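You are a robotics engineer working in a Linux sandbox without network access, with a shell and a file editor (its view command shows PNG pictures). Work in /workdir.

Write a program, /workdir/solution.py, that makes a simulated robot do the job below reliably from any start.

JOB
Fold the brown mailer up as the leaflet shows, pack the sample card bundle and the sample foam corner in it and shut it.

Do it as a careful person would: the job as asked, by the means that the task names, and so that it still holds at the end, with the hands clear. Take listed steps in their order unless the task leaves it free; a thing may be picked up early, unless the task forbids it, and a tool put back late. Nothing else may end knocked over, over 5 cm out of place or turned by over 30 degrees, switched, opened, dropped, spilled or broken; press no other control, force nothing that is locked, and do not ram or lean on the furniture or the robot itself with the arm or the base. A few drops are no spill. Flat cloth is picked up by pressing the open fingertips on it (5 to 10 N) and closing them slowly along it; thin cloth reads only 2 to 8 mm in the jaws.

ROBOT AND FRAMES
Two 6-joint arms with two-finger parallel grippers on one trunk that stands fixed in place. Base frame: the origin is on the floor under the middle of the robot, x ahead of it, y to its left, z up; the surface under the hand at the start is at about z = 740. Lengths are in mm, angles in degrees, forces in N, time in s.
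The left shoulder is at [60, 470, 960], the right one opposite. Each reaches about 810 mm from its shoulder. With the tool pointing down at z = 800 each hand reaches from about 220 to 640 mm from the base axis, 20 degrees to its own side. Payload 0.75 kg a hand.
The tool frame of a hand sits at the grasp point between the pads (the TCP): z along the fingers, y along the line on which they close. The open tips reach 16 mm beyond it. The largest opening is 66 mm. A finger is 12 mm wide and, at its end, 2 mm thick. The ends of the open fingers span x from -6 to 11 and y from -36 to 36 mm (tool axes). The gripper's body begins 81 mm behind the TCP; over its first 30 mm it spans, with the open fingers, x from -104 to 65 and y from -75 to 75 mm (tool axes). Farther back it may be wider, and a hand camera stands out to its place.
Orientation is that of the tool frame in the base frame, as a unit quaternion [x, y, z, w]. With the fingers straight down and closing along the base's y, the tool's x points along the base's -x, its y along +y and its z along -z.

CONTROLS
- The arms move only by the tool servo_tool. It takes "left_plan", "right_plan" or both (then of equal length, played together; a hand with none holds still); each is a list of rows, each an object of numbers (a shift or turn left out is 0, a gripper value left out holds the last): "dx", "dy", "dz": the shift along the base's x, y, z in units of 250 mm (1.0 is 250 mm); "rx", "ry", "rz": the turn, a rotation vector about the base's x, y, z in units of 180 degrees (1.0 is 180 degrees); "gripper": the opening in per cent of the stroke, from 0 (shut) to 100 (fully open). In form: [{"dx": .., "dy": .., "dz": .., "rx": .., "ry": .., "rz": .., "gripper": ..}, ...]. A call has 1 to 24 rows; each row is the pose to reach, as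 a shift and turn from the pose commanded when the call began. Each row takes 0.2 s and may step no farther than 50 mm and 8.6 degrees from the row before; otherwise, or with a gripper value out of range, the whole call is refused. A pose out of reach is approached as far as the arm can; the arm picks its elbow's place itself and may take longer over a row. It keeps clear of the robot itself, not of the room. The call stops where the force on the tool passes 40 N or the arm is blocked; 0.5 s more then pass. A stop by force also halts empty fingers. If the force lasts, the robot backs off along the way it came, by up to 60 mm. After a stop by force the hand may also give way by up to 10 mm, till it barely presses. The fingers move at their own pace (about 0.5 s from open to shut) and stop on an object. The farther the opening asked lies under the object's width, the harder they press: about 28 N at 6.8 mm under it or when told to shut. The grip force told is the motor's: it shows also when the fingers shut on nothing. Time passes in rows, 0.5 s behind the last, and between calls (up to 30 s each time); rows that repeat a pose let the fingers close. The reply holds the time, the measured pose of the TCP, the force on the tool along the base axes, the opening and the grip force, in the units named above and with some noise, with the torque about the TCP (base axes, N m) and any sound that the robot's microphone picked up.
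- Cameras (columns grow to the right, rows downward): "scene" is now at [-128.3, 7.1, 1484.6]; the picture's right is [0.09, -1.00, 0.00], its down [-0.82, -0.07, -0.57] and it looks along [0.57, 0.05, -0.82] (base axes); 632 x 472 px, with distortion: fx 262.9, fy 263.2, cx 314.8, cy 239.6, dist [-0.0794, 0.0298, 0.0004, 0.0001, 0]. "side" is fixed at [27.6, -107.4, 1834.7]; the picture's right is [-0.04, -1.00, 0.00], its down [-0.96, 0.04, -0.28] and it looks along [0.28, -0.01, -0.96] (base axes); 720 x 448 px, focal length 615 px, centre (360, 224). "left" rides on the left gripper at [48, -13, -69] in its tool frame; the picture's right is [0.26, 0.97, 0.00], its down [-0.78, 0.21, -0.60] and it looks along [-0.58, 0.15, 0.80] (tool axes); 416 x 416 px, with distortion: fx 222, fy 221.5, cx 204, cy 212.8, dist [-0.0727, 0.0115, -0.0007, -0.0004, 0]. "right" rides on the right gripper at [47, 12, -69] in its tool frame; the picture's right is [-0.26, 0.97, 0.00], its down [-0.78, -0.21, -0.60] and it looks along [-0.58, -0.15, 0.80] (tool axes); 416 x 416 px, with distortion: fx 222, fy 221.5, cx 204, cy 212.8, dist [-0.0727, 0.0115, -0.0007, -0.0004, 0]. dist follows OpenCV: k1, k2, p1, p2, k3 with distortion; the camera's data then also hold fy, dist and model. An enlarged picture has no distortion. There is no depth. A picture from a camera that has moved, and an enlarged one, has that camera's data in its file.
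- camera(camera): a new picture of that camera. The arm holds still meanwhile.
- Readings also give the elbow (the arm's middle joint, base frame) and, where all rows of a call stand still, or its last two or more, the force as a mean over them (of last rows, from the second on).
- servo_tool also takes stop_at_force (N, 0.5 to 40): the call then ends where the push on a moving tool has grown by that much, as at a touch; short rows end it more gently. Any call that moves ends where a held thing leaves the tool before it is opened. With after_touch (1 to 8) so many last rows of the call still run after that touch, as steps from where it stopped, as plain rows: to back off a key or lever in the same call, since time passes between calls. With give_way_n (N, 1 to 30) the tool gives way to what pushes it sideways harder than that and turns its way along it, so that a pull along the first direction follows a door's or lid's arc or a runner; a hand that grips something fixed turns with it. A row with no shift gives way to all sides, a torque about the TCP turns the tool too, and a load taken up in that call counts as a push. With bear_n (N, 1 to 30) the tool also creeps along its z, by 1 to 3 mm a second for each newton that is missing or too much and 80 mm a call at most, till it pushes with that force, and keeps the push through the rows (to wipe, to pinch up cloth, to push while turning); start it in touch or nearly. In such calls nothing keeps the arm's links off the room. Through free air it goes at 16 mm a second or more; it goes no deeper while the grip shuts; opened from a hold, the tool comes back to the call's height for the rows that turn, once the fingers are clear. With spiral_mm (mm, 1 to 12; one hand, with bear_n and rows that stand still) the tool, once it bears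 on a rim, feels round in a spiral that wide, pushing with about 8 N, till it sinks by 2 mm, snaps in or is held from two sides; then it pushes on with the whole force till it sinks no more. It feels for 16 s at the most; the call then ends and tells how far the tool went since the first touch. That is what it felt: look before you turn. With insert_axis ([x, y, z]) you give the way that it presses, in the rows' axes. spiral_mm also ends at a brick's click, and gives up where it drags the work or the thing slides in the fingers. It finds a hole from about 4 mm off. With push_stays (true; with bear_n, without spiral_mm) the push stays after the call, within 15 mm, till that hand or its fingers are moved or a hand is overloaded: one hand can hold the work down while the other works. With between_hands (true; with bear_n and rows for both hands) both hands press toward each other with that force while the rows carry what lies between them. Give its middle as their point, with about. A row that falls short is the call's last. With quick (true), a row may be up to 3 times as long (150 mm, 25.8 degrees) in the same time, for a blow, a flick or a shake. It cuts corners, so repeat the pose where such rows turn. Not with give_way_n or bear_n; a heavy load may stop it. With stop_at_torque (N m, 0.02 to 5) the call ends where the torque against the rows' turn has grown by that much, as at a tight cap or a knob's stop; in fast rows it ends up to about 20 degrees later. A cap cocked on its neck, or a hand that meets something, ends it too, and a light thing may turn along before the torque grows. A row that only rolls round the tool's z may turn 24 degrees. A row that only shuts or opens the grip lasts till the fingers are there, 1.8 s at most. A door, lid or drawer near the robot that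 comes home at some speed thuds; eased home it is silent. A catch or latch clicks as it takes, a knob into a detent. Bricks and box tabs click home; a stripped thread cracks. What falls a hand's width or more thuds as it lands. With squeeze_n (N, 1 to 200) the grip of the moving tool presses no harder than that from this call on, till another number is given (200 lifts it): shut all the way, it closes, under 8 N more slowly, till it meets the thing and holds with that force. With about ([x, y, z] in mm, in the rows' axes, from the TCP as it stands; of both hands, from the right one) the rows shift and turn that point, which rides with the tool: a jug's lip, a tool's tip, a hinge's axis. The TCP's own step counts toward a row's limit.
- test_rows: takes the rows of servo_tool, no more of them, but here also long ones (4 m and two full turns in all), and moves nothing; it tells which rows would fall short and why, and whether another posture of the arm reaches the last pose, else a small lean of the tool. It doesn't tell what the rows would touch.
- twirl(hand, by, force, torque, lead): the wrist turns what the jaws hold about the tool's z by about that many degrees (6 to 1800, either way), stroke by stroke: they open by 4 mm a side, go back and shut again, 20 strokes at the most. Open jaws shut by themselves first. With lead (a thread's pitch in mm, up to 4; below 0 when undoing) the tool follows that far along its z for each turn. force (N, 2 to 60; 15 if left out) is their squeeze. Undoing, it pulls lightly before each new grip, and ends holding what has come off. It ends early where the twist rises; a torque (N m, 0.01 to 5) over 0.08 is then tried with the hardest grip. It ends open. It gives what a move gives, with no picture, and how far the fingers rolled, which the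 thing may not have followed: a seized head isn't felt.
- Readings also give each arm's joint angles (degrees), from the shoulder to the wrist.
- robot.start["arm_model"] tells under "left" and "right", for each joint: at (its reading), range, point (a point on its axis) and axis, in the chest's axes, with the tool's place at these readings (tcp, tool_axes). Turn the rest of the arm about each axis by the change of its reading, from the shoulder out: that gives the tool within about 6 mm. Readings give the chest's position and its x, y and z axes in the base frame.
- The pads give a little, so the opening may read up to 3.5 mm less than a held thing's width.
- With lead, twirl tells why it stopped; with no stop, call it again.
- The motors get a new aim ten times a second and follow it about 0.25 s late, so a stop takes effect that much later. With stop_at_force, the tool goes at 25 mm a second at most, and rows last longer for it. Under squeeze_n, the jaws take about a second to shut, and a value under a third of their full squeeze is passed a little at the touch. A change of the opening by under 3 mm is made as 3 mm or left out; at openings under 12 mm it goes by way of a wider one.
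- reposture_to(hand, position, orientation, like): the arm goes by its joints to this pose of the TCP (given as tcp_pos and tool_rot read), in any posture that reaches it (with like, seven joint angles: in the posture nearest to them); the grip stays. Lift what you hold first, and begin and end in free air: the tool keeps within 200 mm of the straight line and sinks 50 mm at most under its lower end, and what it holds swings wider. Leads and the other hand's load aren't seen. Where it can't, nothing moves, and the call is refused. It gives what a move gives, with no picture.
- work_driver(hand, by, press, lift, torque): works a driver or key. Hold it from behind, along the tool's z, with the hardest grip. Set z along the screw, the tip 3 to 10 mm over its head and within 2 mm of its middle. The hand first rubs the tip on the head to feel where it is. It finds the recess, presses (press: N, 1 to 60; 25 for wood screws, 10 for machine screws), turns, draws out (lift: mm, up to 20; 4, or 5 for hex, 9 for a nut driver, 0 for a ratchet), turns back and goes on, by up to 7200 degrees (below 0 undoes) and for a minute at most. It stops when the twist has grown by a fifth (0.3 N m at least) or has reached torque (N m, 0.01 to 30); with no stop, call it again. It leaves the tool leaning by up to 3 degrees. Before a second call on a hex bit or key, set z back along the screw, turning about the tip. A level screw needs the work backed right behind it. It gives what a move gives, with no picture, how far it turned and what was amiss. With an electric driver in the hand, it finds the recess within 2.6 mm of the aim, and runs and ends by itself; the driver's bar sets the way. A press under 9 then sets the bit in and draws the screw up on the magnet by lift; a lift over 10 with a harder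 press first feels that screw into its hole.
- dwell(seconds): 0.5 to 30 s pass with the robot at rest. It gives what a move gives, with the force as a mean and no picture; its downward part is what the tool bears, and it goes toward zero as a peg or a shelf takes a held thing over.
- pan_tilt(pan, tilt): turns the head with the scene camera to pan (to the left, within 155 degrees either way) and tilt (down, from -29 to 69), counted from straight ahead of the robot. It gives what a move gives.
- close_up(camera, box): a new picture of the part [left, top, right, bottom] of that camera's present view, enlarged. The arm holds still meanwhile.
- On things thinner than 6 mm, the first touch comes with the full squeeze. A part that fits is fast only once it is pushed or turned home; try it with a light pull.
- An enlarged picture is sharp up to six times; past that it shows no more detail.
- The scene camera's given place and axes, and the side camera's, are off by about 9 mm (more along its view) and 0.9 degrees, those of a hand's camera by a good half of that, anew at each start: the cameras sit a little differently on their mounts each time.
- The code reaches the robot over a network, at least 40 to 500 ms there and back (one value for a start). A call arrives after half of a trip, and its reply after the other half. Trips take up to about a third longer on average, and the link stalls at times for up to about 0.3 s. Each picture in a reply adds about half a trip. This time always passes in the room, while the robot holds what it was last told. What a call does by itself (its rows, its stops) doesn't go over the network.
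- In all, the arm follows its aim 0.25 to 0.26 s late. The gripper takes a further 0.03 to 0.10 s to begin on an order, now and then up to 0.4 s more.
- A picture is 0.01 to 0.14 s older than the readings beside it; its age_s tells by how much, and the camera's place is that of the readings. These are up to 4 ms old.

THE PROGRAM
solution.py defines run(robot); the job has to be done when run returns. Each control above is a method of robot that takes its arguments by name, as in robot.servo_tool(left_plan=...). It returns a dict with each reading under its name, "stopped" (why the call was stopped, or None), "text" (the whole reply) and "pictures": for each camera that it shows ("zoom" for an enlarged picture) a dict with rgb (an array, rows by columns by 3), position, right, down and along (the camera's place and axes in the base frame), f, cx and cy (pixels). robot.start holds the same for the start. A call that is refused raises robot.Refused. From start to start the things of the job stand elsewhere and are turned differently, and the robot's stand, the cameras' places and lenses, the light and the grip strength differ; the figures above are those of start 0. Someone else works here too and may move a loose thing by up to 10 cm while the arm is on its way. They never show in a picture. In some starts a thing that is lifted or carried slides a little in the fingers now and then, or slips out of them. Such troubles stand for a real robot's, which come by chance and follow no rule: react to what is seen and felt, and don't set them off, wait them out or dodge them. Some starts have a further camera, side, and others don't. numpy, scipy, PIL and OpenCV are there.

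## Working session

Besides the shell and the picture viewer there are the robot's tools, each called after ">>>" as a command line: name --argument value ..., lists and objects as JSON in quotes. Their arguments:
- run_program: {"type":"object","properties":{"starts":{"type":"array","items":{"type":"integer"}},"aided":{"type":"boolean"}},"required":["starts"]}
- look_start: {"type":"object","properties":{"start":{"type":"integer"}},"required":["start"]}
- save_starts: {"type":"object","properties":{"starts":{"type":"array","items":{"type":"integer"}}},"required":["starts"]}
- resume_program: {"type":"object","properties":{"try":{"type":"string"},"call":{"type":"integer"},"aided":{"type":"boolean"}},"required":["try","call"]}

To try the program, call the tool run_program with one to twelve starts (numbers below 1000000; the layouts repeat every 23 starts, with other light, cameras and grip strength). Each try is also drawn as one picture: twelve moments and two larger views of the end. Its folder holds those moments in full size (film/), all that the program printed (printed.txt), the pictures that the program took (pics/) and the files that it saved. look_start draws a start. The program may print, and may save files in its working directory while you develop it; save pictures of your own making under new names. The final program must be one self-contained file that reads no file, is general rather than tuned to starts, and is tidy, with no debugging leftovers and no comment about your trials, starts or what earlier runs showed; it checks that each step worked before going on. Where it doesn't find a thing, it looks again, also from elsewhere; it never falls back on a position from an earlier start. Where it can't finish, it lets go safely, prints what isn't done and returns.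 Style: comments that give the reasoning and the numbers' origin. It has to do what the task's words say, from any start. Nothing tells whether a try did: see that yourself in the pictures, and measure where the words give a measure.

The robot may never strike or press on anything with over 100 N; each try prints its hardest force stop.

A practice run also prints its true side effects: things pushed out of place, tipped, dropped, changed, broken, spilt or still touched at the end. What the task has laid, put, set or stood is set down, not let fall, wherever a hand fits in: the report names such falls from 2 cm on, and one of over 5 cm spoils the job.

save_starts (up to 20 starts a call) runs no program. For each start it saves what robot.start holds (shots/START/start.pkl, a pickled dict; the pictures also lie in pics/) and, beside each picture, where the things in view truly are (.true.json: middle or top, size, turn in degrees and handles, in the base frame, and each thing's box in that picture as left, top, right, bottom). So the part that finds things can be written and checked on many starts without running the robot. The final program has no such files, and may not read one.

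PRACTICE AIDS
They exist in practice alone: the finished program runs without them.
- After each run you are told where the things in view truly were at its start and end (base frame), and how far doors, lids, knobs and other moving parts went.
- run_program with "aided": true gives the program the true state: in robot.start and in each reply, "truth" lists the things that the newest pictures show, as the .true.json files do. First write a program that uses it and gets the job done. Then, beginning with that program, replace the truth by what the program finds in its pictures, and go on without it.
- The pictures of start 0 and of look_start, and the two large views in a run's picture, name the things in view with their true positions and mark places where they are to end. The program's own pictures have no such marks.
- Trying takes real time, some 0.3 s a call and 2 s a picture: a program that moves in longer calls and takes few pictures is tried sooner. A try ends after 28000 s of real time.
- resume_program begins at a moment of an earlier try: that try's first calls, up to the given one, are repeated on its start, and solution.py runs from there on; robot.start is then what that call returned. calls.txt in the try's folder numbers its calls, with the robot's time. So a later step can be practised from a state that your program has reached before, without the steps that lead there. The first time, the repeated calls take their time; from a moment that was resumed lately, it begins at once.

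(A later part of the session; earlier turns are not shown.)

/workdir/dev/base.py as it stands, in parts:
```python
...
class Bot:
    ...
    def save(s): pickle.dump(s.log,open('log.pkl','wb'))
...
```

```bash
cd /workdir; wc -l src/*; grep -n '^def \|^class \|    def ' src/* | cut -c1-170
```

```text
    77 src/a_geom.py
   115 src/b_model.py
   217 src/c_vision.py
   296 src/d_arm.py
   229 src/e_find.py
   173 src/f_cell.py
   129 src/g_hands.py
   570 src/h_fold.py
   289 src/i_pack.py
   333 src/j_job.py
  2428 total
src/a_geom.py:34:class Failed(Exception):
src/a_geom.py:38:class Moved(Failed):
src/a_geom.py:42:class Blocked(Failed):
src/a_geom.py:46:def unit(v):
src/a_geom.py:51:def spin(vector):
src/a_geom.py:56:def rot(axis, degrees):
src/a_geom.py:60:def turn_between(R0, R1):
src/a_geom.py:65:def yawed(degrees):
src/a_geom.py:69:def aim(fingers, camera):
src/a_geom.py:76:def wrap(angle, period=360):
src/b_model.py:7:def make_panels():
src/b_model.py:14:    def add(name, parent, crease, outward, outline, cut):
src/b_model.py:18:    def add_side(hand, name, parent, x, outline, cut):
src/b_model.py:22:    def arc(x, y, r, first, last, n):
src/b_model.py:48:def carried(name):
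src/b_model.py:57:class Mailer:
src/b_model.py:60:    def __init__(self, x, y, yaw, folds=None):
src/b_model.py:64:    def but(self, folds=None):
src/b_model.py:68:    def toward(self, goal, part):
src/b_model.py:73:    def off(self, other):
src/b_model.py:77:    def near(self, other, shift, turn):
src/b_model.py:80:    def rolled(self, hand):
src/b_model.py:85:    def boxed(self):
src/b_model.py:90:    def axes(self):
src/b_model.py:93:    def world(self, point):
src/b_model.py:96:    def local(self, point):
src/b_model.py:99:    def placed(self):
src/b_model.py:109:    def outlines(self):
src/b_model.py:112:    def on(self, name, x, y):
src/c_vision.py:2:class View:
src/c_vision.py:9:    def __init__(self, picture, gains=(1, 1, 1)):
src/c_vision.py:24:    def at(self, position, axes):
src/c_vision.py:30:    def moved(self, change):
src/c_vision.py:34:    def project(self, points):
src/c_vision.py:48:    def scale(self, mailer):
src/c_vision.py:52:    def evidence(self):
src/c_vision.py:56:    def covered(self, outlines):
src/c_vision.py:63:    def inside(self, pixels):
src/c_vision.py:67:def sample(image, pixels):
src/c_vision.py:73:def make_edges(spacing=4.0):
src/c_vision.py:91:def edge_points(mailer, eye):
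src/c_vision.py:104:def first_hit(mailer, eye, points):
src/c_vision.py:120:def seen_edges(view, mailer):
src/c_vision.py:137:def find_outline(view, pixels, across, reach):
src/c_vision.py:157:def fit_outline(scene, spread, reaches):
src/c_vision.py:175:        def misses(parameters):
src/c_vision.py:194:def contrast(view, scale):
src/c_vision.py:201:def edge_support(view, tensor, mailer, name):
src/d_arm.py:13:class Way:
src/d_arm.py:16:    def __init__(self, p, R, opening=None, push=(0, 0, 0)):
src/d_arm.py:20:class Arm:
src/d_arm.py:23:    def __init__(self, hand, start):
src/d_arm.py:43:    def read(self, reply):
src/d_arm.py:48:    def chain(self, q):
src/d_arm.py:58:    def pose(self, q=None, errors=None):
src/d_arm.py:65:    def solve(self, p, R, q, limited=True):
src/d_arm.py:78:    def posture(self, p, R, bend=1):
src/d_arm.py:89:    def load(self, q):
src/d_arm.py:99:    def lag_causes(self, q, heading):
src/d_arm.py:104:    def lag(self, q, heading):
src/d_arm.py:108:    def learn(self, joints):
src/d_arm.py:117:    def lead(self, q, push):
src/d_arm.py:122:    def push_lost(self):
src/d_arm.py:128:def between(pose0, pose1, step, turn, least=1):
src/d_arm.py:136:class Arms:
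src/d_arm.py:139:    def __init__(self, robot):
src/d_arm.py:147:    def take(self, reply):
src/d_arm.py:154:    def reposture(self, hand, p, R, bend=1):
src/d_arm.py:171:    def rows(self, commands):
src/d_arm.py:195:    def reset(self, moving):
src/d_arm.py:202:    def play(self, commands, carrying=False, **options):
src/d_arm.py:243:    def move(self, ways, step=40, turn=7, free=True, steady=False, **options):
src/d_arm.py:283:    def retreat(self):
src/e_find.py:8:def table_map(view, image, xs, ys, height=0.0):
src/e_find.py:15:def white_balance(view):
src/e_find.py:22:def search_mailer(view, guess, turns, reach):
src/e_find.py:49:def fit_mailer(view, guess, folds=None, slack=10.0):
src/e_find.py:53:    def changed(x):
src/e_find.py:61:def fit_scene_camera(view, blank):
src/e_find.py:66:def fit_lid(views, box):
src/e_find.py:70:    def merit(mailer):
src/e_find.py:84:def hull_of(mask, least):
src/e_find.py:92:def depth_in(outline, points):
src/e_find.py:106:def off_hand(way, points):
src/e_find.py:112:class Room:
src/e_find.py:115:    def __init__(self, view, blank):
src/e_find.py:129:    def off_leaflet(self, points):
src/e_find.py:135:    def clearance(self, way):
src/e_find.py:140:    def misfit(self, view, mailer):
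src/e_find.py:150:def block(x0, x1, y0, y1):
src/e_find.py:160:class Thing:
src/e_find.py:163:    def __init__(self, name, x, y, yaw, match=1.0):
src/e_find.py:166:    def world(self, point):
src/e_find.py:169:    def corners(self):
src/e_find.py:174:def hues(rgb):
src/e_find.py:180:def match_thing(view, name, near, reach, cell, yaws, top=THICK, ground=BLUE, looks=np.asarray):
src/e_find.py:208:def find_thing(view, name, near, reach, **options):
src/e_find.py:214:def finger_corner(side, width):
src/e_find.py:219:def find_finger_corner(view, guess, side):
src/f_cell.py:12:class Cell(Arms):
src/f_cell.py:15:    def __init__(self, robot):
src/f_cell.py:21:    def picture(self, camera, gains=(1, 1, 1)):
src/f_cell.py:24:    def scene(self):
src/f_cell.py:27:    def hand_view(self, hand):
src/f_cell.py:32:    def close_up(self, points):
src/f_cell.py:41:    def find_blank(self):
src/f_cell.py:50:    def survey_poses(hand, blank):
src/f_cell.py:60:    def survey(self, hand, blank):
src/f_cell.py:85:    def calibrate(self):
src/f_cell.py:102:        def misses(x):
src/f_cell.py:123:    def prepare(self):
src/f_cell.py:138:    def look(self, expected=None, measure=()):
src/f_cell.py:164:    def look_among(self, outcomes, measure):
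src/g_hands.py:2:def finger(R, toward, opening):
src/g_hands.py:7:class Hands(Cell):
src/g_hands.py:10:    def way(self, point, R, opening=None, tip=TIP, push=(0, 0, 0)):
src/g_hands.py:15:    def where(self, hand, tip=TIP):
src/g_hands.py:19:    def comfort(self, hand, ways, mailers=None):
src/g_hands.py:37:    def go(self, hand, *ways, **options):
src/g_hands.py:40:    def touch(self, hand, *ways, step=6, turn=4, **options):
src/g_hands.py:44:    def swing(self, **goals):
src/g_hands.py:63:    def shift(self, hand, by, opening=None, **options):
src/g_hands.py:70:    def rest(self, *hands):
src/g_hands.py:79:    def settle(self, hand, way, within=0.8):
src/g_hands.py:90:    def follow(self, hand, *ways, step=9, give=20):
src/g_hands.py:103:    def press(self, hand, way):
src/g_hands.py:107:    def hold(self, hand, point, R, force=20):
src/g_hands.py:115:    def confirm(self):
src/g_hands.py:125:    def let_go(self, hand):
src/h_fold.py:2:def flank(hand):
src/h_fold.py:7:def lid_spot(hand, lid, flap, reach):
src/h_fold.py:17:class Folder(Hands):
src/h_fold.py:20:    def handles(self, goal):
src/h_fold.py:37:        def merit(pair):
src/h_fold.py:46:    def handle_way(self, mailer, spot, R, lift=0, push=(0, 0, 0)):
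src/h_fold.py:52:    def drag(self, goal):
src/h_fold.py:59:        def at(hand, mailer, lift=0, push=(0, 0, 0)):
src/h_fold.py:79:    def place(self, goal, within=12):
src/h_fold.py:92:    def grip_at(self, crease, outward, camera):
src/h_fold.py:96:        def grip(tilt, opening, width=None, inset=0, lift=0, force=0):
src/h_fold.py:103:    def land(self, hand, grip, inset, force, clear=0.8):
src/h_fold.py:112:        def tips():
src/h_fold.py:138:    def first_lift(self, hand, grip, span, tilt, force=21):
src/h_fold.py:162:    def hook_lid(self):
src/h_fold.py:164:        def at(X, angle, lean=44, lift=0):
src/h_fold.py:182:    def fold_back(self):
src/h_fold.py:187:        def at(angle, radius, toward_wrist, X=-56, force=0):
src/h_fold.py:208:    def raise_front(self, hand):
src/h_fold.py:223:    def overfold_front(self, hand):
src/h_fold.py:228:        def at(angle, radius=50, force=0):
src/h_fold.py:242:    def sweep_front_ear(self, hand):
src/h_fold.py:246:        def at(angle, radius=40, z=10, opening=34):
src/h_fold.py:262:    def pinch_front_ear(self, hand):
src/h_fold.py:267:        def at(angle, radius, behind, z=34):
src/h_fold.py:287:    def fold_front_ear(self, hand):
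src/h_fold.py:291:    def fold_back_ear(self, hand):
src/h_fold.py:295:        def at(angle, radius=42, up=18, lift=0):
src/h_fold.py:301:        def beside(X, Y, z):
src/h_fold.py:316:    def clamp_ear(self, hand):
src/h_fold.py:321:        def at(wall, opening, lift=0, force=0):
src/h_fold.py:333:    def raise_side(self, hand, to):
src/h_fold.py:341:        def at(radius, angle, opening=OPEN):
src/h_fold.py:358:    def roll_side(self, hand):
src/h_fold.py:365:        def at(u, z, lean, opening, force=0):
src/h_fold.py:389:    def seat_side(self, hand):
src/h_fold.py:407:        def at(back, lift, force=0):
src/h_fold.py:431:    def hold_edge(self, hand, Y, force):
src/h_fold.py:436:    def hold_wall(self, hand, Y, force):
src/h_fold.py:440:    def turn_wing(self, hand, to, rest):
src/h_fold.py:448:        def at(angle, opening, lid=0, back=0):
src/h_fold.py:470:    def wing_way(self, hand, angle, radius, opening, out=0, lift=0):
src/h_fold.py:477:    def pinch_wing(self, hand):
src/h_fold.py:492:    def release_wing(self, hand):
src/h_fold.py:499:    def lid_way(self, hand, point, lean, opening, front=True, force=0):
src/h_fold.py:505:    def fold_flap(self, hand):
src/h_fold.py:507:        def at(flap, reach=42, lean=0):
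src/h_fold.py:521:    def open_lid(self, hand):
src/h_fold.py:523:        def at(lid, clear=0):
src/h_fold.py:536:    def shut_lid(self, hand):
src/h_fold.py:544:        def cradle(lid, flap, reach, back):
src/i_pack.py:2:class Grip:
src/i_pack.py:5:    def __init__(self, spot, place, turn):
src/i_pack.py:8:    def axes(self, lean):
src/i_pack.py:22:class Packer(Folder):
src/i_pack.py:25:    def glances(self, name):
src/i_pack.py:45:    def find(self, name):
src/i_pack.py:49:    def grip_way(thing, grip, lean, lift, opening=None, push=(0, 0, 0)):
src/i_pack.py:54:    def approach(self, thing, grip, lean):
src/i_pack.py:59:    def haul(self, thing, goal, grip, lean):
src/i_pack.py:75:    def holds(self, name):
src/i_pack.py:80:    def pick(self, thing, grip, lean):
src/i_pack.py:99:    def carry(self, name, ways, step=25):
src/i_pack.py:109:    def set_down(self, thing, grip, lean, opening):
src/i_pack.py:120:    def bring(self, thing, goal, grip, lean):
src/i_pack.py:125:    def lift_off(self, hand):
src/i_pack.py:135:    def free_spots(self, thing, keep_off):
src/i_pack.py:147:    def slide(self, thing, goal):
src/i_pack.py:167:    def park(self, thing, keep_off):
src/i_pack.py:191:    def put_aside(self, name, keep_off):
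src/i_pack.py:202:    def in_box(self, name, place, turn):
src/i_pack.py:206:    def load(self, thing, station):
src/i_pack.py:241:    def inspect(self, name):
src/i_pack.py:254:    def is_inside(self, thing):
src/i_pack.py:258:    def pack(self, name, station):
src/i_pack.py:272:    def push_left(self, thing, end, limit):
src/i_pack.py:274:        def at(x, z):
src/j_job.py:2:def swept(stations):
src/j_job.py:9:class Job(Packer):
src/j_job.py:12:    def __init__(self, robot):
src/j_job.py:16:    def work_place(self, x, y, yaw, footholds):
src/j_job.py:18:        def cost(place):
src/j_job.py:24:    def route(self, goal):
src/j_job.py:31:    def clear(self):
src/j_job.py:38:    def attempt(self, act, place=None):
src/j_job.py:61:    def crease(self, name, least, expected, place, act, tries=4):
src/j_job.py:69:    def loosen(self, name, least, most, hand, place, crease, outward, camera, span):
src/j_job.py:73:        def act():
src/j_job.py:82:    def make_space(self):
src/j_job.py:100:    def raise_back_wall(self):
src/j_job.py:101:        def act():
src/j_job.py:113:    def raise_front_wall(self):
src/j_job.py:114:        def act():
src/j_job.py:126:    def fold_ear(self, hand, wall, spot, R):
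src/j_job.py:130:        def act():
src/j_job.py:137:    def fold_ears(self):
src/j_job.py:145:    def lock_side(self, hand, roll, get_ready=lambda: None):
src/j_job.py:150:        def act():
src/j_job.py:172:    def lock_right_side(self):
src/j_job.py:173:        def lift():
src/j_job.py:177:        def get_ready():
src/j_job.py:183:        def roll():
src/j_job.py:192:    def lock_left_side(self):
src/j_job.py:193:        def roll():
src/j_job.py:209:    def pack_both(self):
src/j_job.py:219:    def survey_lid(self, expected):
src/j_job.py:234:    def crease_lid(self):
src/j_job.py:236:        def upright():
src/j_job.py:240:        def wing(hand):
src/j_job.py:268:    def fold_wings(self):
src/j_job.py:272:    def is_flush(self, view):
src/j_job.py:283:    def shut(self):
src/j_job.py:285:        def tuck():
src/j_job.py:303:    def steps(self):
src/j_job.py:315:    def back_off(self):
src/j_job.py:323:def run(robot):
```

```bash
cd /workdir; cat src/f_cell.py; sed -n 185,217p src/c_vision.py; sed -n 1,82p src/e_find.py; ls dev
```

```text
# ---------------------------------------------------------------- the work cell
DOWN = aim([0, 0, -1], [-1, 0, 0])
# Before its own shoulder an arm is out of the scene camera's view of the mailer.
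REST = {'left': np.array([300.0, 400, 210]), 'right': np.array([300.0, -400, 210])}
# Hand poses for calibrating: lean of the fingers forward and inward, turn about the vertical, distance of the camera.
# They move every joint widely; none leans straight away from the shoulder, where the wrist would be singular.
SURVEY = ((0.0, 0.0, -20, 290), (0.5, -0.2, -50, 230), (0.3, -0.3, -100, 250), (0.0, 0.0, -90, 210),
          (-0.25, 0.3, -70, 280), (-0.3, 0.6, 10, 270), (-0.4, 0.6, 60, 230), (0.1, 0.2, 100, 260),
          (0.0, 0.2, 40, 220), (0.2, 0.1, -10, 240))


class Cell(Arms):
    """The arms together with the cameras and what is known of the mailer and the room."""

    def __init__(self, robot):
        super().__init__(robot)
        self.overview = View(robot.start['pictures']['scene'])
        self.scene_error, self.gains = np.zeros(6), (1, 1, 1)
        self.mailer = self.room = None

    def picture(self, camera, gains=(1, 1, 1)):
        return View(self.robot.camera(camera=camera)['pictures'][camera], gains)

    def scene(self):
        return self.picture('scene', self.gains).moved(self.scene_error)

    def hand_view(self, hand):
        """A picture of a hand's camera, with the camera where the calibration puts it."""
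        (p, R), mount = self.arm[hand].pose(), self.arm[hand].mount
        return self.picture(hand).at(p + R @ mount.position, R @ mount.axes)

    def close_up(self, points):
        """An enlarged scene picture that holds the given points; it is sharp up to six times."""
        pixels = self.overview.moved(self.scene_error).project(points)
        size = self.overview.size
        half = np.minimum(size / 2, size * max(((np.ptp(pixels, axis=0) / 2 + 8) / size).max(), 1 / 12))
        middle = np.clip((pixels.min(0) + pixels.max(0)) / 2, half, size - half)
        reply = self.robot.close_up(camera='scene', box=[int(v) for v in (*(middle - half), *(middle + half))])
        return View(reply['pictures']['zoom'], self.gains).moved(self.scene_error)

    def find_blank(self):
        """Searches the table before the robot for the flat blank; returns it and its picture if its outline fits."""
        guess = search_mailer(self.scene(), Mailer(350, 0, 0), range(0, 360, 4), 260)
        view = self.close_up(np.vstack(guess.outlines()))
        blank = fit_mailer(view, guess)
        _, _, count, share = fit_scene_camera(view, blank)
        return (blank, view) if count > 120 and share > 0.6 else (None, None)

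    @staticmethod
    def survey_poses(hand, blank):
        """Hand poses from which the hand's camera looks at the blank."""
        s = -SIDE[hand]
        place, along = np.array([48, -13 * s, -69]), unit([-0.58, 0.15 * s, 0.8])     # the camera in the tool frame
        for forward, inward, yaw, distance in SURVEY:
            R = aim([forward, -s * inward, -1], yawed(s * yaw) @ [-1, 0, 0])
            p = [min(blank.x + 40, 390), blank.y + s * 50, 0] - R @ (place + distance * along)
            # Stay above the deck's edge, short of the leaflet and within easy reach.
            yield np.array([np.clip(p[0], 250, 370), s * np.clip(s * p[1], -20, 400), max(p[2], 115)]), R

    def survey(self, hand, blank):
        """Pictures of the blank from many postures; each gives the true pose of the camera relative to the blank.

        Returns these fixes, the camera's given pose in the tool frame, the pixels of the finger ends and their opening.
        """
        arm, fixes, corners, mount = self.arm[hand], [], [], None
        for p, R in self.survey_poses(hand, blank):
            if arm.solve(p, R, arm.wanted) is None:
                continue
            self.move({hand: [Way(p, R, OPEN)]}, step=48, turn=8)
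            view = self.picture(hand)
            p, R = arm.pose()
            mount = view.at((view.position - p) @ R, R.T @ view.axes)
            corners.append([find_finger_corner(view, mount.project(finger_corner(side, arm.width)), side)
                            for side in (-1, 1)])
            x, information, count, share = fit_outline(lambda x: (view.moved(x), blank), [20] * 3 + [0.06] * 3,
                                                       (35, 35, 30, 20, 12, 8, 5, 4))
            if count > 60 and share > 0.6:
                # Play in the joints adds about 0.5 mm and 0.1 degrees to the fit's own uncertainty.
                doubt = np.linalg.inv(information) + np.diag([0.5] * 3 + [0.002] * 3) ** 2
                fixes.append((arm.q, view.moved(x), np.linalg.cholesky(np.linalg.inv(doubt)).T))
        self.move({hand: [Way(REST[hand], DOWN, OPEN)]}, step=48, turn=8)
        arm.trail = []
        return fixes, mount, np.median(corners, 0), arm.width

    def calibrate(self):
        """Finds the errors of both arms and of the scene camera, with the flat blank as the gauge.

        False if the blank is not seen well enough, or if it was moved meanwhile.
        """
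        blank, view = self.find_blank()
        if blank is None:
            return False
        surveys = {hand: self.survey(hand, blank) for hand in HANDS}
        again = self.find_blank()[0]
        if again is None or not again.near(blank, 2, 1) or min(len(fixes) for fixes, *_ in surveys.values()) < 5:
            return False
        # How large the unknowns may be, the readings being off by some mm and 2 to 6 degrees: for each arm its joint
        # zeros, its foot and its camera's mount; then the blank's place, the table's height and the blank's turn.
        sizes = np.r_[np.radians([1] * 3 + [2.5] * 3), [4] * 3, np.radians([0.3] * 3), [4] * 3, np.radians([0.35] * 3)]
        sizes = np.r_[sizes, sizes, 20, 20, 10, 0.03]

        def misses(x):
            out, pivot, Q = [x / sizes], blank.world([0, 0, 0]), spin([0, 0, x[39]])
            for hand, errors in zip(HANDS, (x[:18], x[18:36])):
                fixes, mount, corners, width = surveys[hand]
                mount = mount.moved(errors[12:])
                # The finger ends, seen to 0.8 pixels, tie the camera to the tool.
                out.append((mount.project([finger_corner(side, width) for side in (-1, 1)]) - corners).ravel() / 0.8)
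                for q, seen, weight in fixes:
                    p, R = self.arm[hand].pose(q, errors)
                    shift = p + R @ mount.position - (pivot + x[36:39] + Q @ (seen.position - pivot))
                    out.append(weight @ np.r_[shift, turn_between(Q @ seen.axes, R @ mount.axes)])
            return np.concatenate(out)

        x = least_squares(misses, np.zeros(40), x_scale=sizes, loss='soft_l1', f_scale=2).x
        for hand, errors in zip(HANDS, (x[:18], x[18:36])):
            errors[8] -= x[38]                       # from here on the table top is at z = 0
            self.arm[hand].errors, self.arm[hand].mount = errors, surveys[hand][1].moved(errors[12:])
        self.mailer = Mailer(blank.x + x[36], blank.y + x[37], blank.yaw + np.degrees(x[39]))
        self.scene_error = fit_scene_camera(view, self.mailer)[0]
        return True

    def prepare(self):
        """Finds the blank and calibrates on it; where that fails it looks again, then with the head turned."""
        for hand in HANDS:
            self.reposture(hand, REST[hand], DOWN)
        pan, tilt = self.robot.start['head pan, tilt']
        for turn in (0, 0, 12, -12):
            if turn:
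                self.robot.pan_tilt(pan=pan + turn, tilt=tilt)
            self.overview = self.picture('scene')
            self.gains = white_balance(self.overview)
            if self.calibrate():
                self.room = Room(self.scene(), self.mailer)
                return
        raise Failed('the flat mailer was not found')

    def look(self, expected=None, measure=()):
        """Finds the mailer again, its creases being about as expected, measures those named and returns the view."""
        guess, before = self.mailer.but(expected), self.mailer.folds
        for _ in range(3):
            margin = guess.world([[-130, -100, 0], [130, -100, 0]])
            view = self.close_up(np.vstack(self.mailer.outlines() + guess.outlines() + [margin]))
            found = search_mailer(view, guess, range(-44, 45, 4), 130)
            if found.near(guess, 20, 10):
                break
            # It has been moved, perhaps partly out of the close-up.
            guess = self.mailer = search_mailer(self.scene(), guess, range(-60, 61, 4), 170)
        tensor = contrast(view, view.scale(found))
        # Off the table the lid's creases give under its weight, so they are fitted along with the place.
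        loose = {name: 5 for name in ('back', 'lid', 'flap') if guess.folds['back'] > 5}
        mailer = fit_mailer(view, found, loose, 6)
        for name in measure:
            # What hangs on the panel is either as expected or, if the step failed, as it was.
            bases, unchanged = [mailer], mailer.but({other: before[other] for other in carried(name)})
            if any(unchanged.folds[other] != mailer.folds[other] for other in carried(name)[1:]):
                bases.append(unchanged)
            angles = range(-50 if 'ear' in name else -4, 131, 4)      # only an ear can hang outward
            mailer = max((base.but({name: float(angle)}) for base in bases for angle in angles),
                         key=lambda m: edge_support(view, tensor, m, name))
        self.mailer = fit_mailer(view, mailer, loose | dict.fromkeys(measure, 3), 4)
        return view

    def look_among(self, outcomes, measure):
        """Tries each outcome that a step may have had, keeps the one that fits the pictures best and returns it."""
        before, results = self.mailer, []
        for expected in outcomes:
            self.mailer = before
            view = self.look(expected, measure)
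            results.append((self.room.misfit(view, self.mailer), self.mailer, expected))
        self.say('misfits', *[result[0] for result in results])
        _, self.mailer, expected = min(results, key=lambda result: result[0])
        return expected
            scale = max(reach / (2 + 2 * k), 0.6)
            weight = 0.25 / (scale ** 2 + (miss + slope @ step) ** 2)
            information = slope.T @ (slope * weight[:, None]) + prior
            step = -np.linalg.solve(information, slope.T @ (weight * miss) + prior @ x)
        x = x + step
    agree = int((np.abs(miss + slope @ step) < 1.5).sum())
    return x, information, agree, agree / max(free.sum(), agree, 1)


def contrast(view, scale):
    """Structure tensor (xx, xy, yy) of the colours' logarithms, per mm; scale is in pixels per mm."""
    logs = cv2.GaussianBlur(np.log(view.rgb + 20), (0, 0), 0.5 * scale)
    dy, dx = np.gradient(logs * scale, axis=(0, 1))
    return cv2.GaussianBlur(np.dstack([(dx * dx).mean(2), (dx * dy).mean(2), (dy * dy).mean(2)]), (0, 0), scale)


def edge_support(view, tensor, mailer, name):
    """How well the picture bears out the free edges and the outline of a panel and of what hangs on it.

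    Board in front of board shows only as a change of shade, so sharpness counts as well as the step in brown. Each
    point may earn as much as it may lose, which gives a pose that shows more edges no advantage.
    """
    chosen, pixels, across, outline = seen_edges(view, mailer)
    keep = np.isin(EDGE_PANEL[chosen], [list(PANELS).index(n) for n in carried(name)]) & (EDGE_CUT[chosen] | outline)
    if not keep.any():
        return 0.0
    pixels, (nx, ny), outline = pixels[keep, None], across[keep].T, outline[keep]
    xx, xy, yy = sample(tensor, pixels)[:, 0].T
    sharp = np.sqrt(np.maximum(xx * nx * nx + 2 * xy * nx * ny + yy * ny * ny, 0))
    gap = across[keep, None] * 3.5 * view.scale(mailer)
    inner, outer = sample(view.brown, pixels - gap)[:, 0], sample(view.brown, pixels + gap)[:, 0]
    support = np.minimum(sharp / 0.06, 1) - 0.5 + outline * (np.clip((inner - outer) / 0.12, 0, 1) - 0.5)
    return float((support - (inner < 0.04)) @ (sample(view.robot, pixels)[:, 0] < 0.1))
# ---------------------------------------------------------------- finding things
TABLE_TINT = -0.082                  # how brown the table top is in white light
DECK_X, DECK_Z = 185, 93             # front edge and top of the robot's own deck
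THICK = 17.0                         # height of both things to be packed
BLUE, CARD, WHITE = (85, 110, 140), (170, 135, 90), (215, 215, 210)


def table_map(view, image, xs, ys, height=0.0):
    """An image of the view laid out on a level plane: rows follow xs, columns follow ys."""
    grid = np.stack([*np.meshgrid(xs, ys, indexing='ij'), np.full((len(xs), len(ys)), height)], -1)
    pixels = view.project(grid)
    return sample(image, pixels) * (view.inside(pixels) if image.ndim == 2 else view.inside(pixels)[..., None])


def white_balance(view):
    """Gains for red, green and blue that take out a camera's colour cast, judged by the blue table top."""
    tint = np.percentile(table_map(view, view.brown, np.arange(250, 550, 5), np.arange(-350, 350, 5)), 25)
    change = (TABLE_TINT - tint) / 0.57              # red and blue make up 0.57 of brown's denominator
    return 1 + change, 1, 1 - change


def search_mailer(view, guess, turns, reach):
    """Coarse place of the mailer: its silhouette is slid and turned over a map of brown (+1) and not brown (-1)."""
    cell, half = 4.0, 100
    count = int(reach / cell) + half
    xs, ys = (middle + cell * np.arange(-count, count + 1) for middle in (guess.x, guess.y))
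    evidence = table_map(view, view.evidence(), xs, ys)
    evidence[xs < DECK_X + 30] = 0                   # the deck hides the near part
    best, rim = (-np.inf, None), np.ones((9, 9), np.uint8)
    for turn in turns:
        shape = np.zeros((2 * half + 1, 2 * half + 1), np.uint8)
        for outline in Mailer(guess.x, guess.y, guess.yaw + turn, guess.folds).outlines():
            rays = outline - view.position
            corners = (view.position - rays * view.position[2] / rays[:, 2:])[:, :2] - [guess.x, guess.y]
            cv2.fillPoly(shape, [np.round(corners[:, ::-1] / cell + half).astype(np.int32)], 1)
        # A rim of the opposite sign keeps the shape from settling inside something larger, such as the door.
        weights = 2.0 * shape - cv2.dilate(shape, rim)
        if guess.boxed:                              # neither the contents nor the lid count
            toward_lid = cell * np.tensordot(yawed(guess.yaw + turn)[:2, 1], np.indices(shape.shape) - half, 1)
            weights = (weights - cv2.erode(shape, rim)) * (toward_lid < 60)
            weights /= np.abs(weights).sum()
        scores = cv2.matchTemplate(evidence, weights.astype(np.float32), cv2.TM_CCORR)
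        _, score, _, (column, row) = cv2.minMaxLoc(scores)
        if score > best[0]:
            best = (score, Mailer(xs[row + half], ys[column + half], wrap(guess.yaw + turn), guess.folds))
    return best[1]


def fit_mailer(view, guess, folds=None, slack=10.0):
    """Fits the place (off by about slack mm) and the creases in folds (name: expected error) to a view."""
    folds = folds or {}

    def changed(x):
        return Mailer(guess.x + x[0], guess.y + x[1], guess.yaw + x[2],
                      guess.folds | {name: guess.folds[name] + d for name, d in zip(folds, x[3:])})

    reaches = [max(4, round(slack * view.scale(guess) * k)) for k in (2, 2, 1.2, 0.7)] + [4, 4]
    return changed(fit_outline(lambda x: (view, changed(x)), [slack, slack, slack / 3, *folds.values()], reaches)[0])


def fit_scene_camera(view, blank):
    """The shift and turn of the scene camera, whose mount is off by about 9 mm and a degree, that fit the blank."""
    return fit_outline(lambda x: (view.moved(x), blank), [12] * 3 + [0.02] * 3, (30, 30, 20, 12, 8, 5, 4))


def fit_lid(views, box):
    """The folds of the lid and of what hangs on it whose silhouettes agree best with some views: coarse, then fine."""
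    maps = [view.evidence() / view.scale(box) ** 2 for view in views]

    def merit(mailer):
        """In mm^2; where the pictures cannot tell, 2 mm^2 for each degree keep a fold as expected."""
        agreed = sum(float((view.covered(mailer.outlines()) * evidence).sum()) for view, evidence in zip(views, maps))
        return agreed - 2 * sum(abs(mailer.folds[name] - box.folds[name]) for name in carried('lid')[1:])

    best = box
    for lids, flaps in ((range(-12, 91, 6), range(0, 106, 15)), (range(-4, 5, 2), range(-10, 11, 5))):
        lid, flap = (0, 0) if best is box else (best.folds['lid'], best.folds['flap'])
        best = max((best.but({'lid': min(lid + a, 91), 'flap': flap + b}) for a in lids for b in flaps), key=merit)
        for wing in ('left wing', 'right wing'):
            best = max((best.but({wing: angle}) for angle in (box.folds[wing], *range(-20, 71, 10))), key=merit)
    return best

__pycache__
an1.py
astdiff.py
base.py
build.py
coll.py
crop.py
ctl.py
devjob.py
dry.py
ds.py
ed.py
go.py
h1.py
h2.py
h3.py
h4.py
h5.py
h6.py
h7.py
haultest.py
hs.py
kin.py
lagchk.py
lay.py
lay2.py
lib.py
lint.py
ls.py
mc.py
mk.sh
mm.sh
mv.py
n.sh
offl.py
old_h_fold_1.txt
ov.py
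q.py
rect.py
s1.py
s2.py
s3.py
s4.py
s5.py
see.py
show.py
sim.py
t1.py
t10.py
t2.py
t20.py
t21.py
t22.py
t23.py
t24.py
t25.py
t26.py
t27.py
t3.py
t30.py
t31.py
t32.py
t33.py
t34.py
t35.py
t36.py
t4.py
t40.py
t41.py
t42.py
t43.py
t44.py
t45.py
t46.py
t47.py
t48.py
t5.py
t50.py
t51.py
t52.py
t6.py
t60.py
t61.py
t62.py
t63.py
t64.py
t65.py
t66.py
t67.py
t68.py
t69.py
t7.py
t70.py
t71.py
t72.py
t73.py
t74.py
t75.py
t76.py
t77.py
t8.py
t80.py
t9.py
tf.py
tops.py
vis.py
x1.py
```

```bash
cd /workdir; sed -n 312,440p src/h_fold.py; cat src/b_model.py; cat dev/mk.sh; cat dev/n.sh
```

```text
        self.note('150')
        self.touch(hand, at(115), at(90), at(60, 50), step=12, turn=8)
        self.go(hand, at(45, 75, lift=85))

    def clamp_ear(self, hand):
        """Grips a back ear and holds it down on the base: that stands the back wall upright and pins the mailer."""
        s, ear = SIDE[hand], f'{hand} back ear'
        now = self.mailer.folds['back']

        def at(wall, opening, lift=0, force=0):
            point = self.mailer.but({'back': wall, ear: 90}).on(ear, s * 123, HALF_Y + 22)
            R = aim([0, np.interp(wall, [55, 90], [0.05, 0.27]), -1], [0, 1, 0])      # leaning away from the lid
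            return self.way(point + lift * UP, R, opening, push=-force * UP)

        self.swing(**{hand: at(now, 50, 90)})
        self.go(hand, at(now, 50), step=20)
        self.touch(hand, *[at(now, 0)] * 3, steady=True)
        self.note('gripped')
        self.touch(hand, *[at(wall, 0, force=force) for wall, force in zip(np.linspace(now, 92, 4)[1:], (4, 8, 20))])
        self.note('clamped')

    def raise_side(self, hand, to):
        """One finger slides in under the lifted inner wall and raises the outer wall, which springs back by 45 degrees.

        The hand leans outward, so that the finger goes in like a wedge.
        """
        s = SIDE[hand]
        R = aim([-s * np.tan(np.radians(44)), 0.08, -1], [0, 1, 0])

        def at(radius, angle, opening=OPEN):
            a = np.radians(angle)
            point = [s * (HALF_X + radius * np.cos(a)), 0, radius * np.sin(a)]
            return self.way(point, R, opening, finger(R, [s, 0, 0], opening))

        # From the outer wall's crease it is 63 mm to its other edge and 132 mm to the inner wall's free edge.
        self.swing(**{hand: at(175, 31, 40)})
        self.go(hand, at(145, 8, 40))
        self.touch(hand, at(138, 2, 40), at(79, 3, 40), step=9)
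        self.note('under')
        for part in ((at(70, 15, 40), at(58, 28, 46)), (at(52, 45, 60),), (at(52, 62), at(54, to))):
            self.touch(hand, *part)
            self.note('raised')
        self.touch(hand, at(60, 50), at(110, 32), step=14)
        self.note('left it')
        self.go(hand, at(175, 36), at(205, 46))

    def roll_side(self, hand):
        """Rolls a raised side wall over the ears with the open hand, and ends holding the double wall squeezed.

        The inner finger leads the inner wall in and down, while the outer one follows behind the outer wall.
        """
        s = SIDE[hand]

        def at(u, z, lean, opening, force=0):
            """The inner fingertip u mm out from the middle; the finished wall is 65 mm high, its middle at u = 90."""
            R = aim([-s * np.tan(np.radians(lean)), 0.22, -1], [0, 1, 0])
            return self.way([s * u, 10, z], R, opening, finger(R, [-s, 0, 0], opening), -force * UP)

        if self.mailer.folds[f'{hand} top'] < 20:
            u, _, z = np.abs(self.mailer.on(f'{hand} inner', s * 225.4, 0))      # the free edge
            start = max(u + 14, 200), min(z - 18, 76), 1
            over = (160, 85, 3), (107, 92, 7), (90, 88, 15), (74, 81, 24)
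        else:
            # A wall that has sprung back lies like a roof; the outer finger has to pass under its ridge.
            start, over = (105, 82, 24), ((88, 77, 25), (74, 76, 25))
        self.swing(**{hand: at(200, 170, 1, OPEN)})
        self.go(hand, at(*start, OPEN))
        # The outer finger stands the outer wall upright first, or the inner wall would come down on top of an ear.
        self.touch(hand, *[at(*place, OPEN) for place in over], at(62, 75, 25, OPEN), at(61, 74, 25, 52),
                   at(60, 74, 25, 41), step=5, turn=3)
        self.note('roll 74')
        self.touch(hand, at(60, 62, 15, 39), at(61, 51, 8, 37), step=5, turn=3)
        self.note('roll 61')
        self.touch(hand, at(66, 46, 5, 32), at(74, 45, 2, 24), at(80, 46, 0, 17), at(86, 47, 0, 6, 2),
                   *[at(89, 47, 0, 0, 5)] * 3, step=5, turn=3)
        self.note('roll 89')

    def seat_side(self, hand):
        """While one hand squeezes the double wall, the other presses its ridge down until the tabs click.

        The jaws creep shut on three boards, 9 mm. If they stay wider, an ear is caught and pressing would only crush
        it; if they shut further, the wall has been missed.
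        """
        s, other = SIDE[hand], OTHER[hand]
        for _ in range(6):
            if self.arm[hand].width > 3 * BOARD:
                self.take(self.robot.dwell(seconds=1))
        if not 5 < self.arm[hand].width < 14:
            return
        middle = self.where(hand)
        # The other hand lies nearly level and reaches across from the front, under the first one's body.
        lean, turn = np.radians([70, 35])
        fingers = [s * np.sin(lean) * np.cos(turn), np.sin(lean) * np.sin(turn), -np.cos(lean)]
        R = rot(fingers, 12 * s) @ aim(fingers, -UP)

        def at(back, lift, force=0):
            return self.way([middle[0] + 7 * s, middle[1] - 48, 75 + lift] - back * R[:, 2], R, 0, push=-force * UP)

        self.reposture(other, at(120, 30).p, at(120, 30).R, -1)
        self.go(other, at(50, 10), at(0, 9), step=20)
        self.note('over')
        clicks, self.patience = self.clicks, self.patience + 1
        self.press(other, at(0, 0, 8))
        self.touch(other, at(0, -1, 22))
        # The squeeze holds the wall and the ears by friction, so it is eased as the tabs go down into their slots.
        p, grip = self.arm[hand].pose(self.arm[hand].wanted)
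        for squeeze in (9, 5, 3):
            self.touch(hand, *[Way(p, grip, 0, -7 * UP)] * 3, squeeze_n=squeeze)
        self.foot(hand, 'eased')
        self.touch(hand, *[Way(p, grip, 20)] * 3, squeeze_n=200)
        self.foot(hand, 'opened')
        # The readings run some 6 N above the push, and the robot stops at 40 N.
        for force in (25, 28, 31, 34):
            if self.clicks > clicks or not self.touch(other, at(0, -2, force)):
                break
            self.foot(hand, 'pressed %d' % force)
        self.shift(other, 7 * UP, step=6, free=False)
        self.go(other, at(50, 6), at(120, 30))

    def hold_edge(self, hand, Y, force):
        """Bears on a double wall's outer edge with the flank lying flat, clear of the lid and its wings."""
        s = SIDE[hand]
        self.hold(hand, (s * 87, Y, 69), aim([-3.7 * s, 0, -1], [0, -1, 0]), force)

    def hold_wall(self, hand, Y, force):
        """Bears on a double wall with the finger's flank; its thin end would cut into the narrow top strip."""
        self.hold(hand, (SIDE[hand] * 75, Y, 65), flank(hand), force)

    def turn_wing(self, hand, to, rest):
# ---------------------------------------------------------------- the mailer
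# Mailer frame: origin under the middle of the base, X along it to the right, Y toward the lid.
BOARD = 3.0                          # thickness
HALF_X, HALF_Y = 93.2, 56.6          # creases of the side walls and of the front and back wall


def make_panels():
    """The flat blank's panels as measured on it: parent, crease and outline; 'cut' lists the free edges.

    A side wall is double: 'outer' stands up, the narrow 'top' passes over the ears, and 'inner' comes down behind them.
    """
    panels = {}

    def add(name, parent, crease, outward, outline, cut):
        panels[name] = dict(parent=parent, crease=np.array([*crease, BOARD / 2]), axis=np.cross([*outward, 0], UP),
                            outline=np.array(outline, float), cut=cut)

    def add_side(hand, name, parent, x, outline, cut):
        s = SIDE[hand]
        add(f'{hand} {name}', parent, (s * x, 0), (s, 0), [(s * a, b) for a, b in outline], cut)

    def arc(x, y, r, first, last, n):
        return [(x + r * np.cos(a), y + r * np.sin(a)) for a in np.radians(np.linspace(first, last, n))]

    add('base', None, (0, 0), (1, 0), [(-93.2, -56.6), (93.2, -56.6), (93.2, 56.6), (-93.2, 56.6)], [])
    add('front', 'base', (0, -56.6), (0, -1),
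        [(-90, -56.6), (-90, -119)] + arc(0, -119, 11, 180, 0, 5) + [(90, -119), (90, -56.6)], range(1, 7))
    add('back', 'base', (0, 56.6), (0, 1), [(90, 56.6), (90, 119.5), (-90, 119.5), (-90, 56.6)], [])
    add('lid', 'back', (0, 119.5), (0, 1), [(82, 119.5), (82, 229), (-82, 229), (-82, 119.5)], [])
    add('flap', 'lid', (0, 229), (0, 1),
        [(78, 229)] + arc(58, 267, 20, 0, 90, 4) + arc(-58, 267, 20, 90, 180, 4) + [(-78, 229)], range(9))
    for hand in HANDS:
        add_side(hand, 'outer', 'base', 93.2, [(93.2, -58), (156.3, -58), (156.3, 58), (93.2, 58)], [0, 2])
        add_side(hand, 'top', f'{hand} outer', 156.3, [(156.3, -54), (163.1, -54), (163.1, 54), (156.3, 54)], [])
        add_side(hand, 'inner', f'{hand} top', 163.1,
                 [(163.1, -54)] + [(225.4, y) for y in (-51, -42, -18, 18, 42, 51)] + [(163.1, 54)], [0, 1, 3, 5, 6])
        for t, wall in ((-1, 'front'), (1, 'back')):
            add_side(hand, f'{wall} ear', wall, 90,
                     [(90, t * 59.5), (143, t * 59.5), (143, t * 101), (118, t * 115), (90, t * 117)], range(4))
        add_side(hand, 'wing', 'lid', 82,
                 [(82, 121.5), (100, 126), (116, 136), (129, 151), (137, 168), (137, 203), (82, 223)], range(6))
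    return panels


PANELS = make_panels()


def carried(name):
    """A panel and all that hang on it."""
    names = [name]
    for other, panel in PANELS.items():
        if panel['parent'] in names:
            names.append(other)
    return names


class Mailer:
    """Where the mailer lies and how far each crease is folded (degrees, inward)."""

    def __init__(self, x, y, yaw, folds=None):
        self.x, self.y, self.yaw = x, y, yaw
        self.folds = {name: 0.0 for name in PANELS if name != 'base'} | (folds or {})

    def but(self, folds=None):
        """The same mailer with some creases folded otherwise."""
        return Mailer(self.x, self.y, self.yaw, self.folds | (folds or {}))

    def toward(self, goal, part):
        """The same mailer slid part of the way to another place."""
        return Mailer(self.x + part * (goal.x - self.x), self.y + part * (goal.y - self.y),
                      self.yaw + part * wrap(goal.yaw - self.yaw), self.folds)

    def off(self, other):
        """The larger of the shift and of what the turn makes at the side walls, in mm."""
        return max(np.hypot(other.x - self.x, other.y - self.y), 120 * np.radians(abs(wrap(other.yaw - self.yaw))))

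    def near(self, other, shift, turn):
        return np.hypot(other.x - self.x, other.y - self.y) < shift and abs(wrap(other.yaw - self.yaw)) < turn

    def rolled(self, hand):
        """Whether a double wall is rolled in, which takes two right angles."""
        return self.folds[f'{hand} top'] + self.folds[f'{hand} inner'] > 160

    @property
    def boxed(self):
        """With both double walls rolled in, the front half is rigid and gives the place whatever the lid does."""
        return all(map(self.rolled, HANDS))

    @property
    def axes(self):
        return yawed(self.yaw)

    def world(self, point):
        return np.asarray(point, float) @ self.axes.T + [self.x, self.y, 0]

    def local(self, point):
        return (np.asarray(point, float) - [self.x, self.y, 0]) @ self.axes

    def placed(self):
        """For each panel the rotation and shift that carry it from the flat blank into the room."""
        out = {'base': (self.axes, np.array([self.x, self.y, 0.0]))}
        for name, fold in self.folds.items():
            panel = PANELS[name]
            R, t = out[panel['parent']]
            Q = spin(panel['axis'] * np.radians(fold))
            out[name] = (R @ Q, t + R @ (panel['crease'] - Q @ panel['crease']))
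        return out

    def outlines(self):
        return [PANELS[name]['outline'] @ R[:, :2].T + t for name, (R, t) in self.placed().items()]

    def on(self, name, x, y):
        """Mailer-frame place of the point of a panel that lies at x, y in the flat blank."""
        R, t = self.placed()[name]
        return self.local(R @ [x, y, BOARD / 2] + t)
#!/bin/bash
# mk.sh "args of go"
printf "import sys; sys.path.insert(0,'/workdir/dev')\nfrom go import *\ndef run(robot): go(robot,$1)\n" > /workdir/solution.py
#!/bin/bash
# notes of the last run, or of run $1 (e.g. 109_start3); $2 = width
d=$(ls -d /workdir/runs/${1:-}* | tail -1); [ -d /workdir/runs/$1 -a -n "$1" ] && d=/workdir/runs/$1
sed 's/ (the readings are from after the stop)//; s/; the commanded pose is now the measured one//' $d/notes.txt | cut -c1-${2:-175}
```

```bash
cd /workdir; python3 - <<'E'
from PIL import Image, ImageDraw
d='runs/128_start612/pics/'
ns=['556','598','640','682','798','819']
ims=[Image.open(d+n+'_zoom.png').convert('RGB') for n in ns]
print(ims[0].size)
W,H=520,420
im=Image.new('RGB',(W*3,H*2))
for i,(n,a) in enumerate(zip(ns,ims)):
    w,h=a.size
    a=a.crop((int(w*.22),int(h*.3),int(w*.82),int(h*.9))).resize((W,H),Image.LANCZOS)
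    ImageDraw.Draw(a).text((3,3),n,fill=(255,255,0))
    im.paste(a,((i%3)*W,(i//3)*H))
im.save('v/chk612b.png')
E
```

```text
(632, 472)
```

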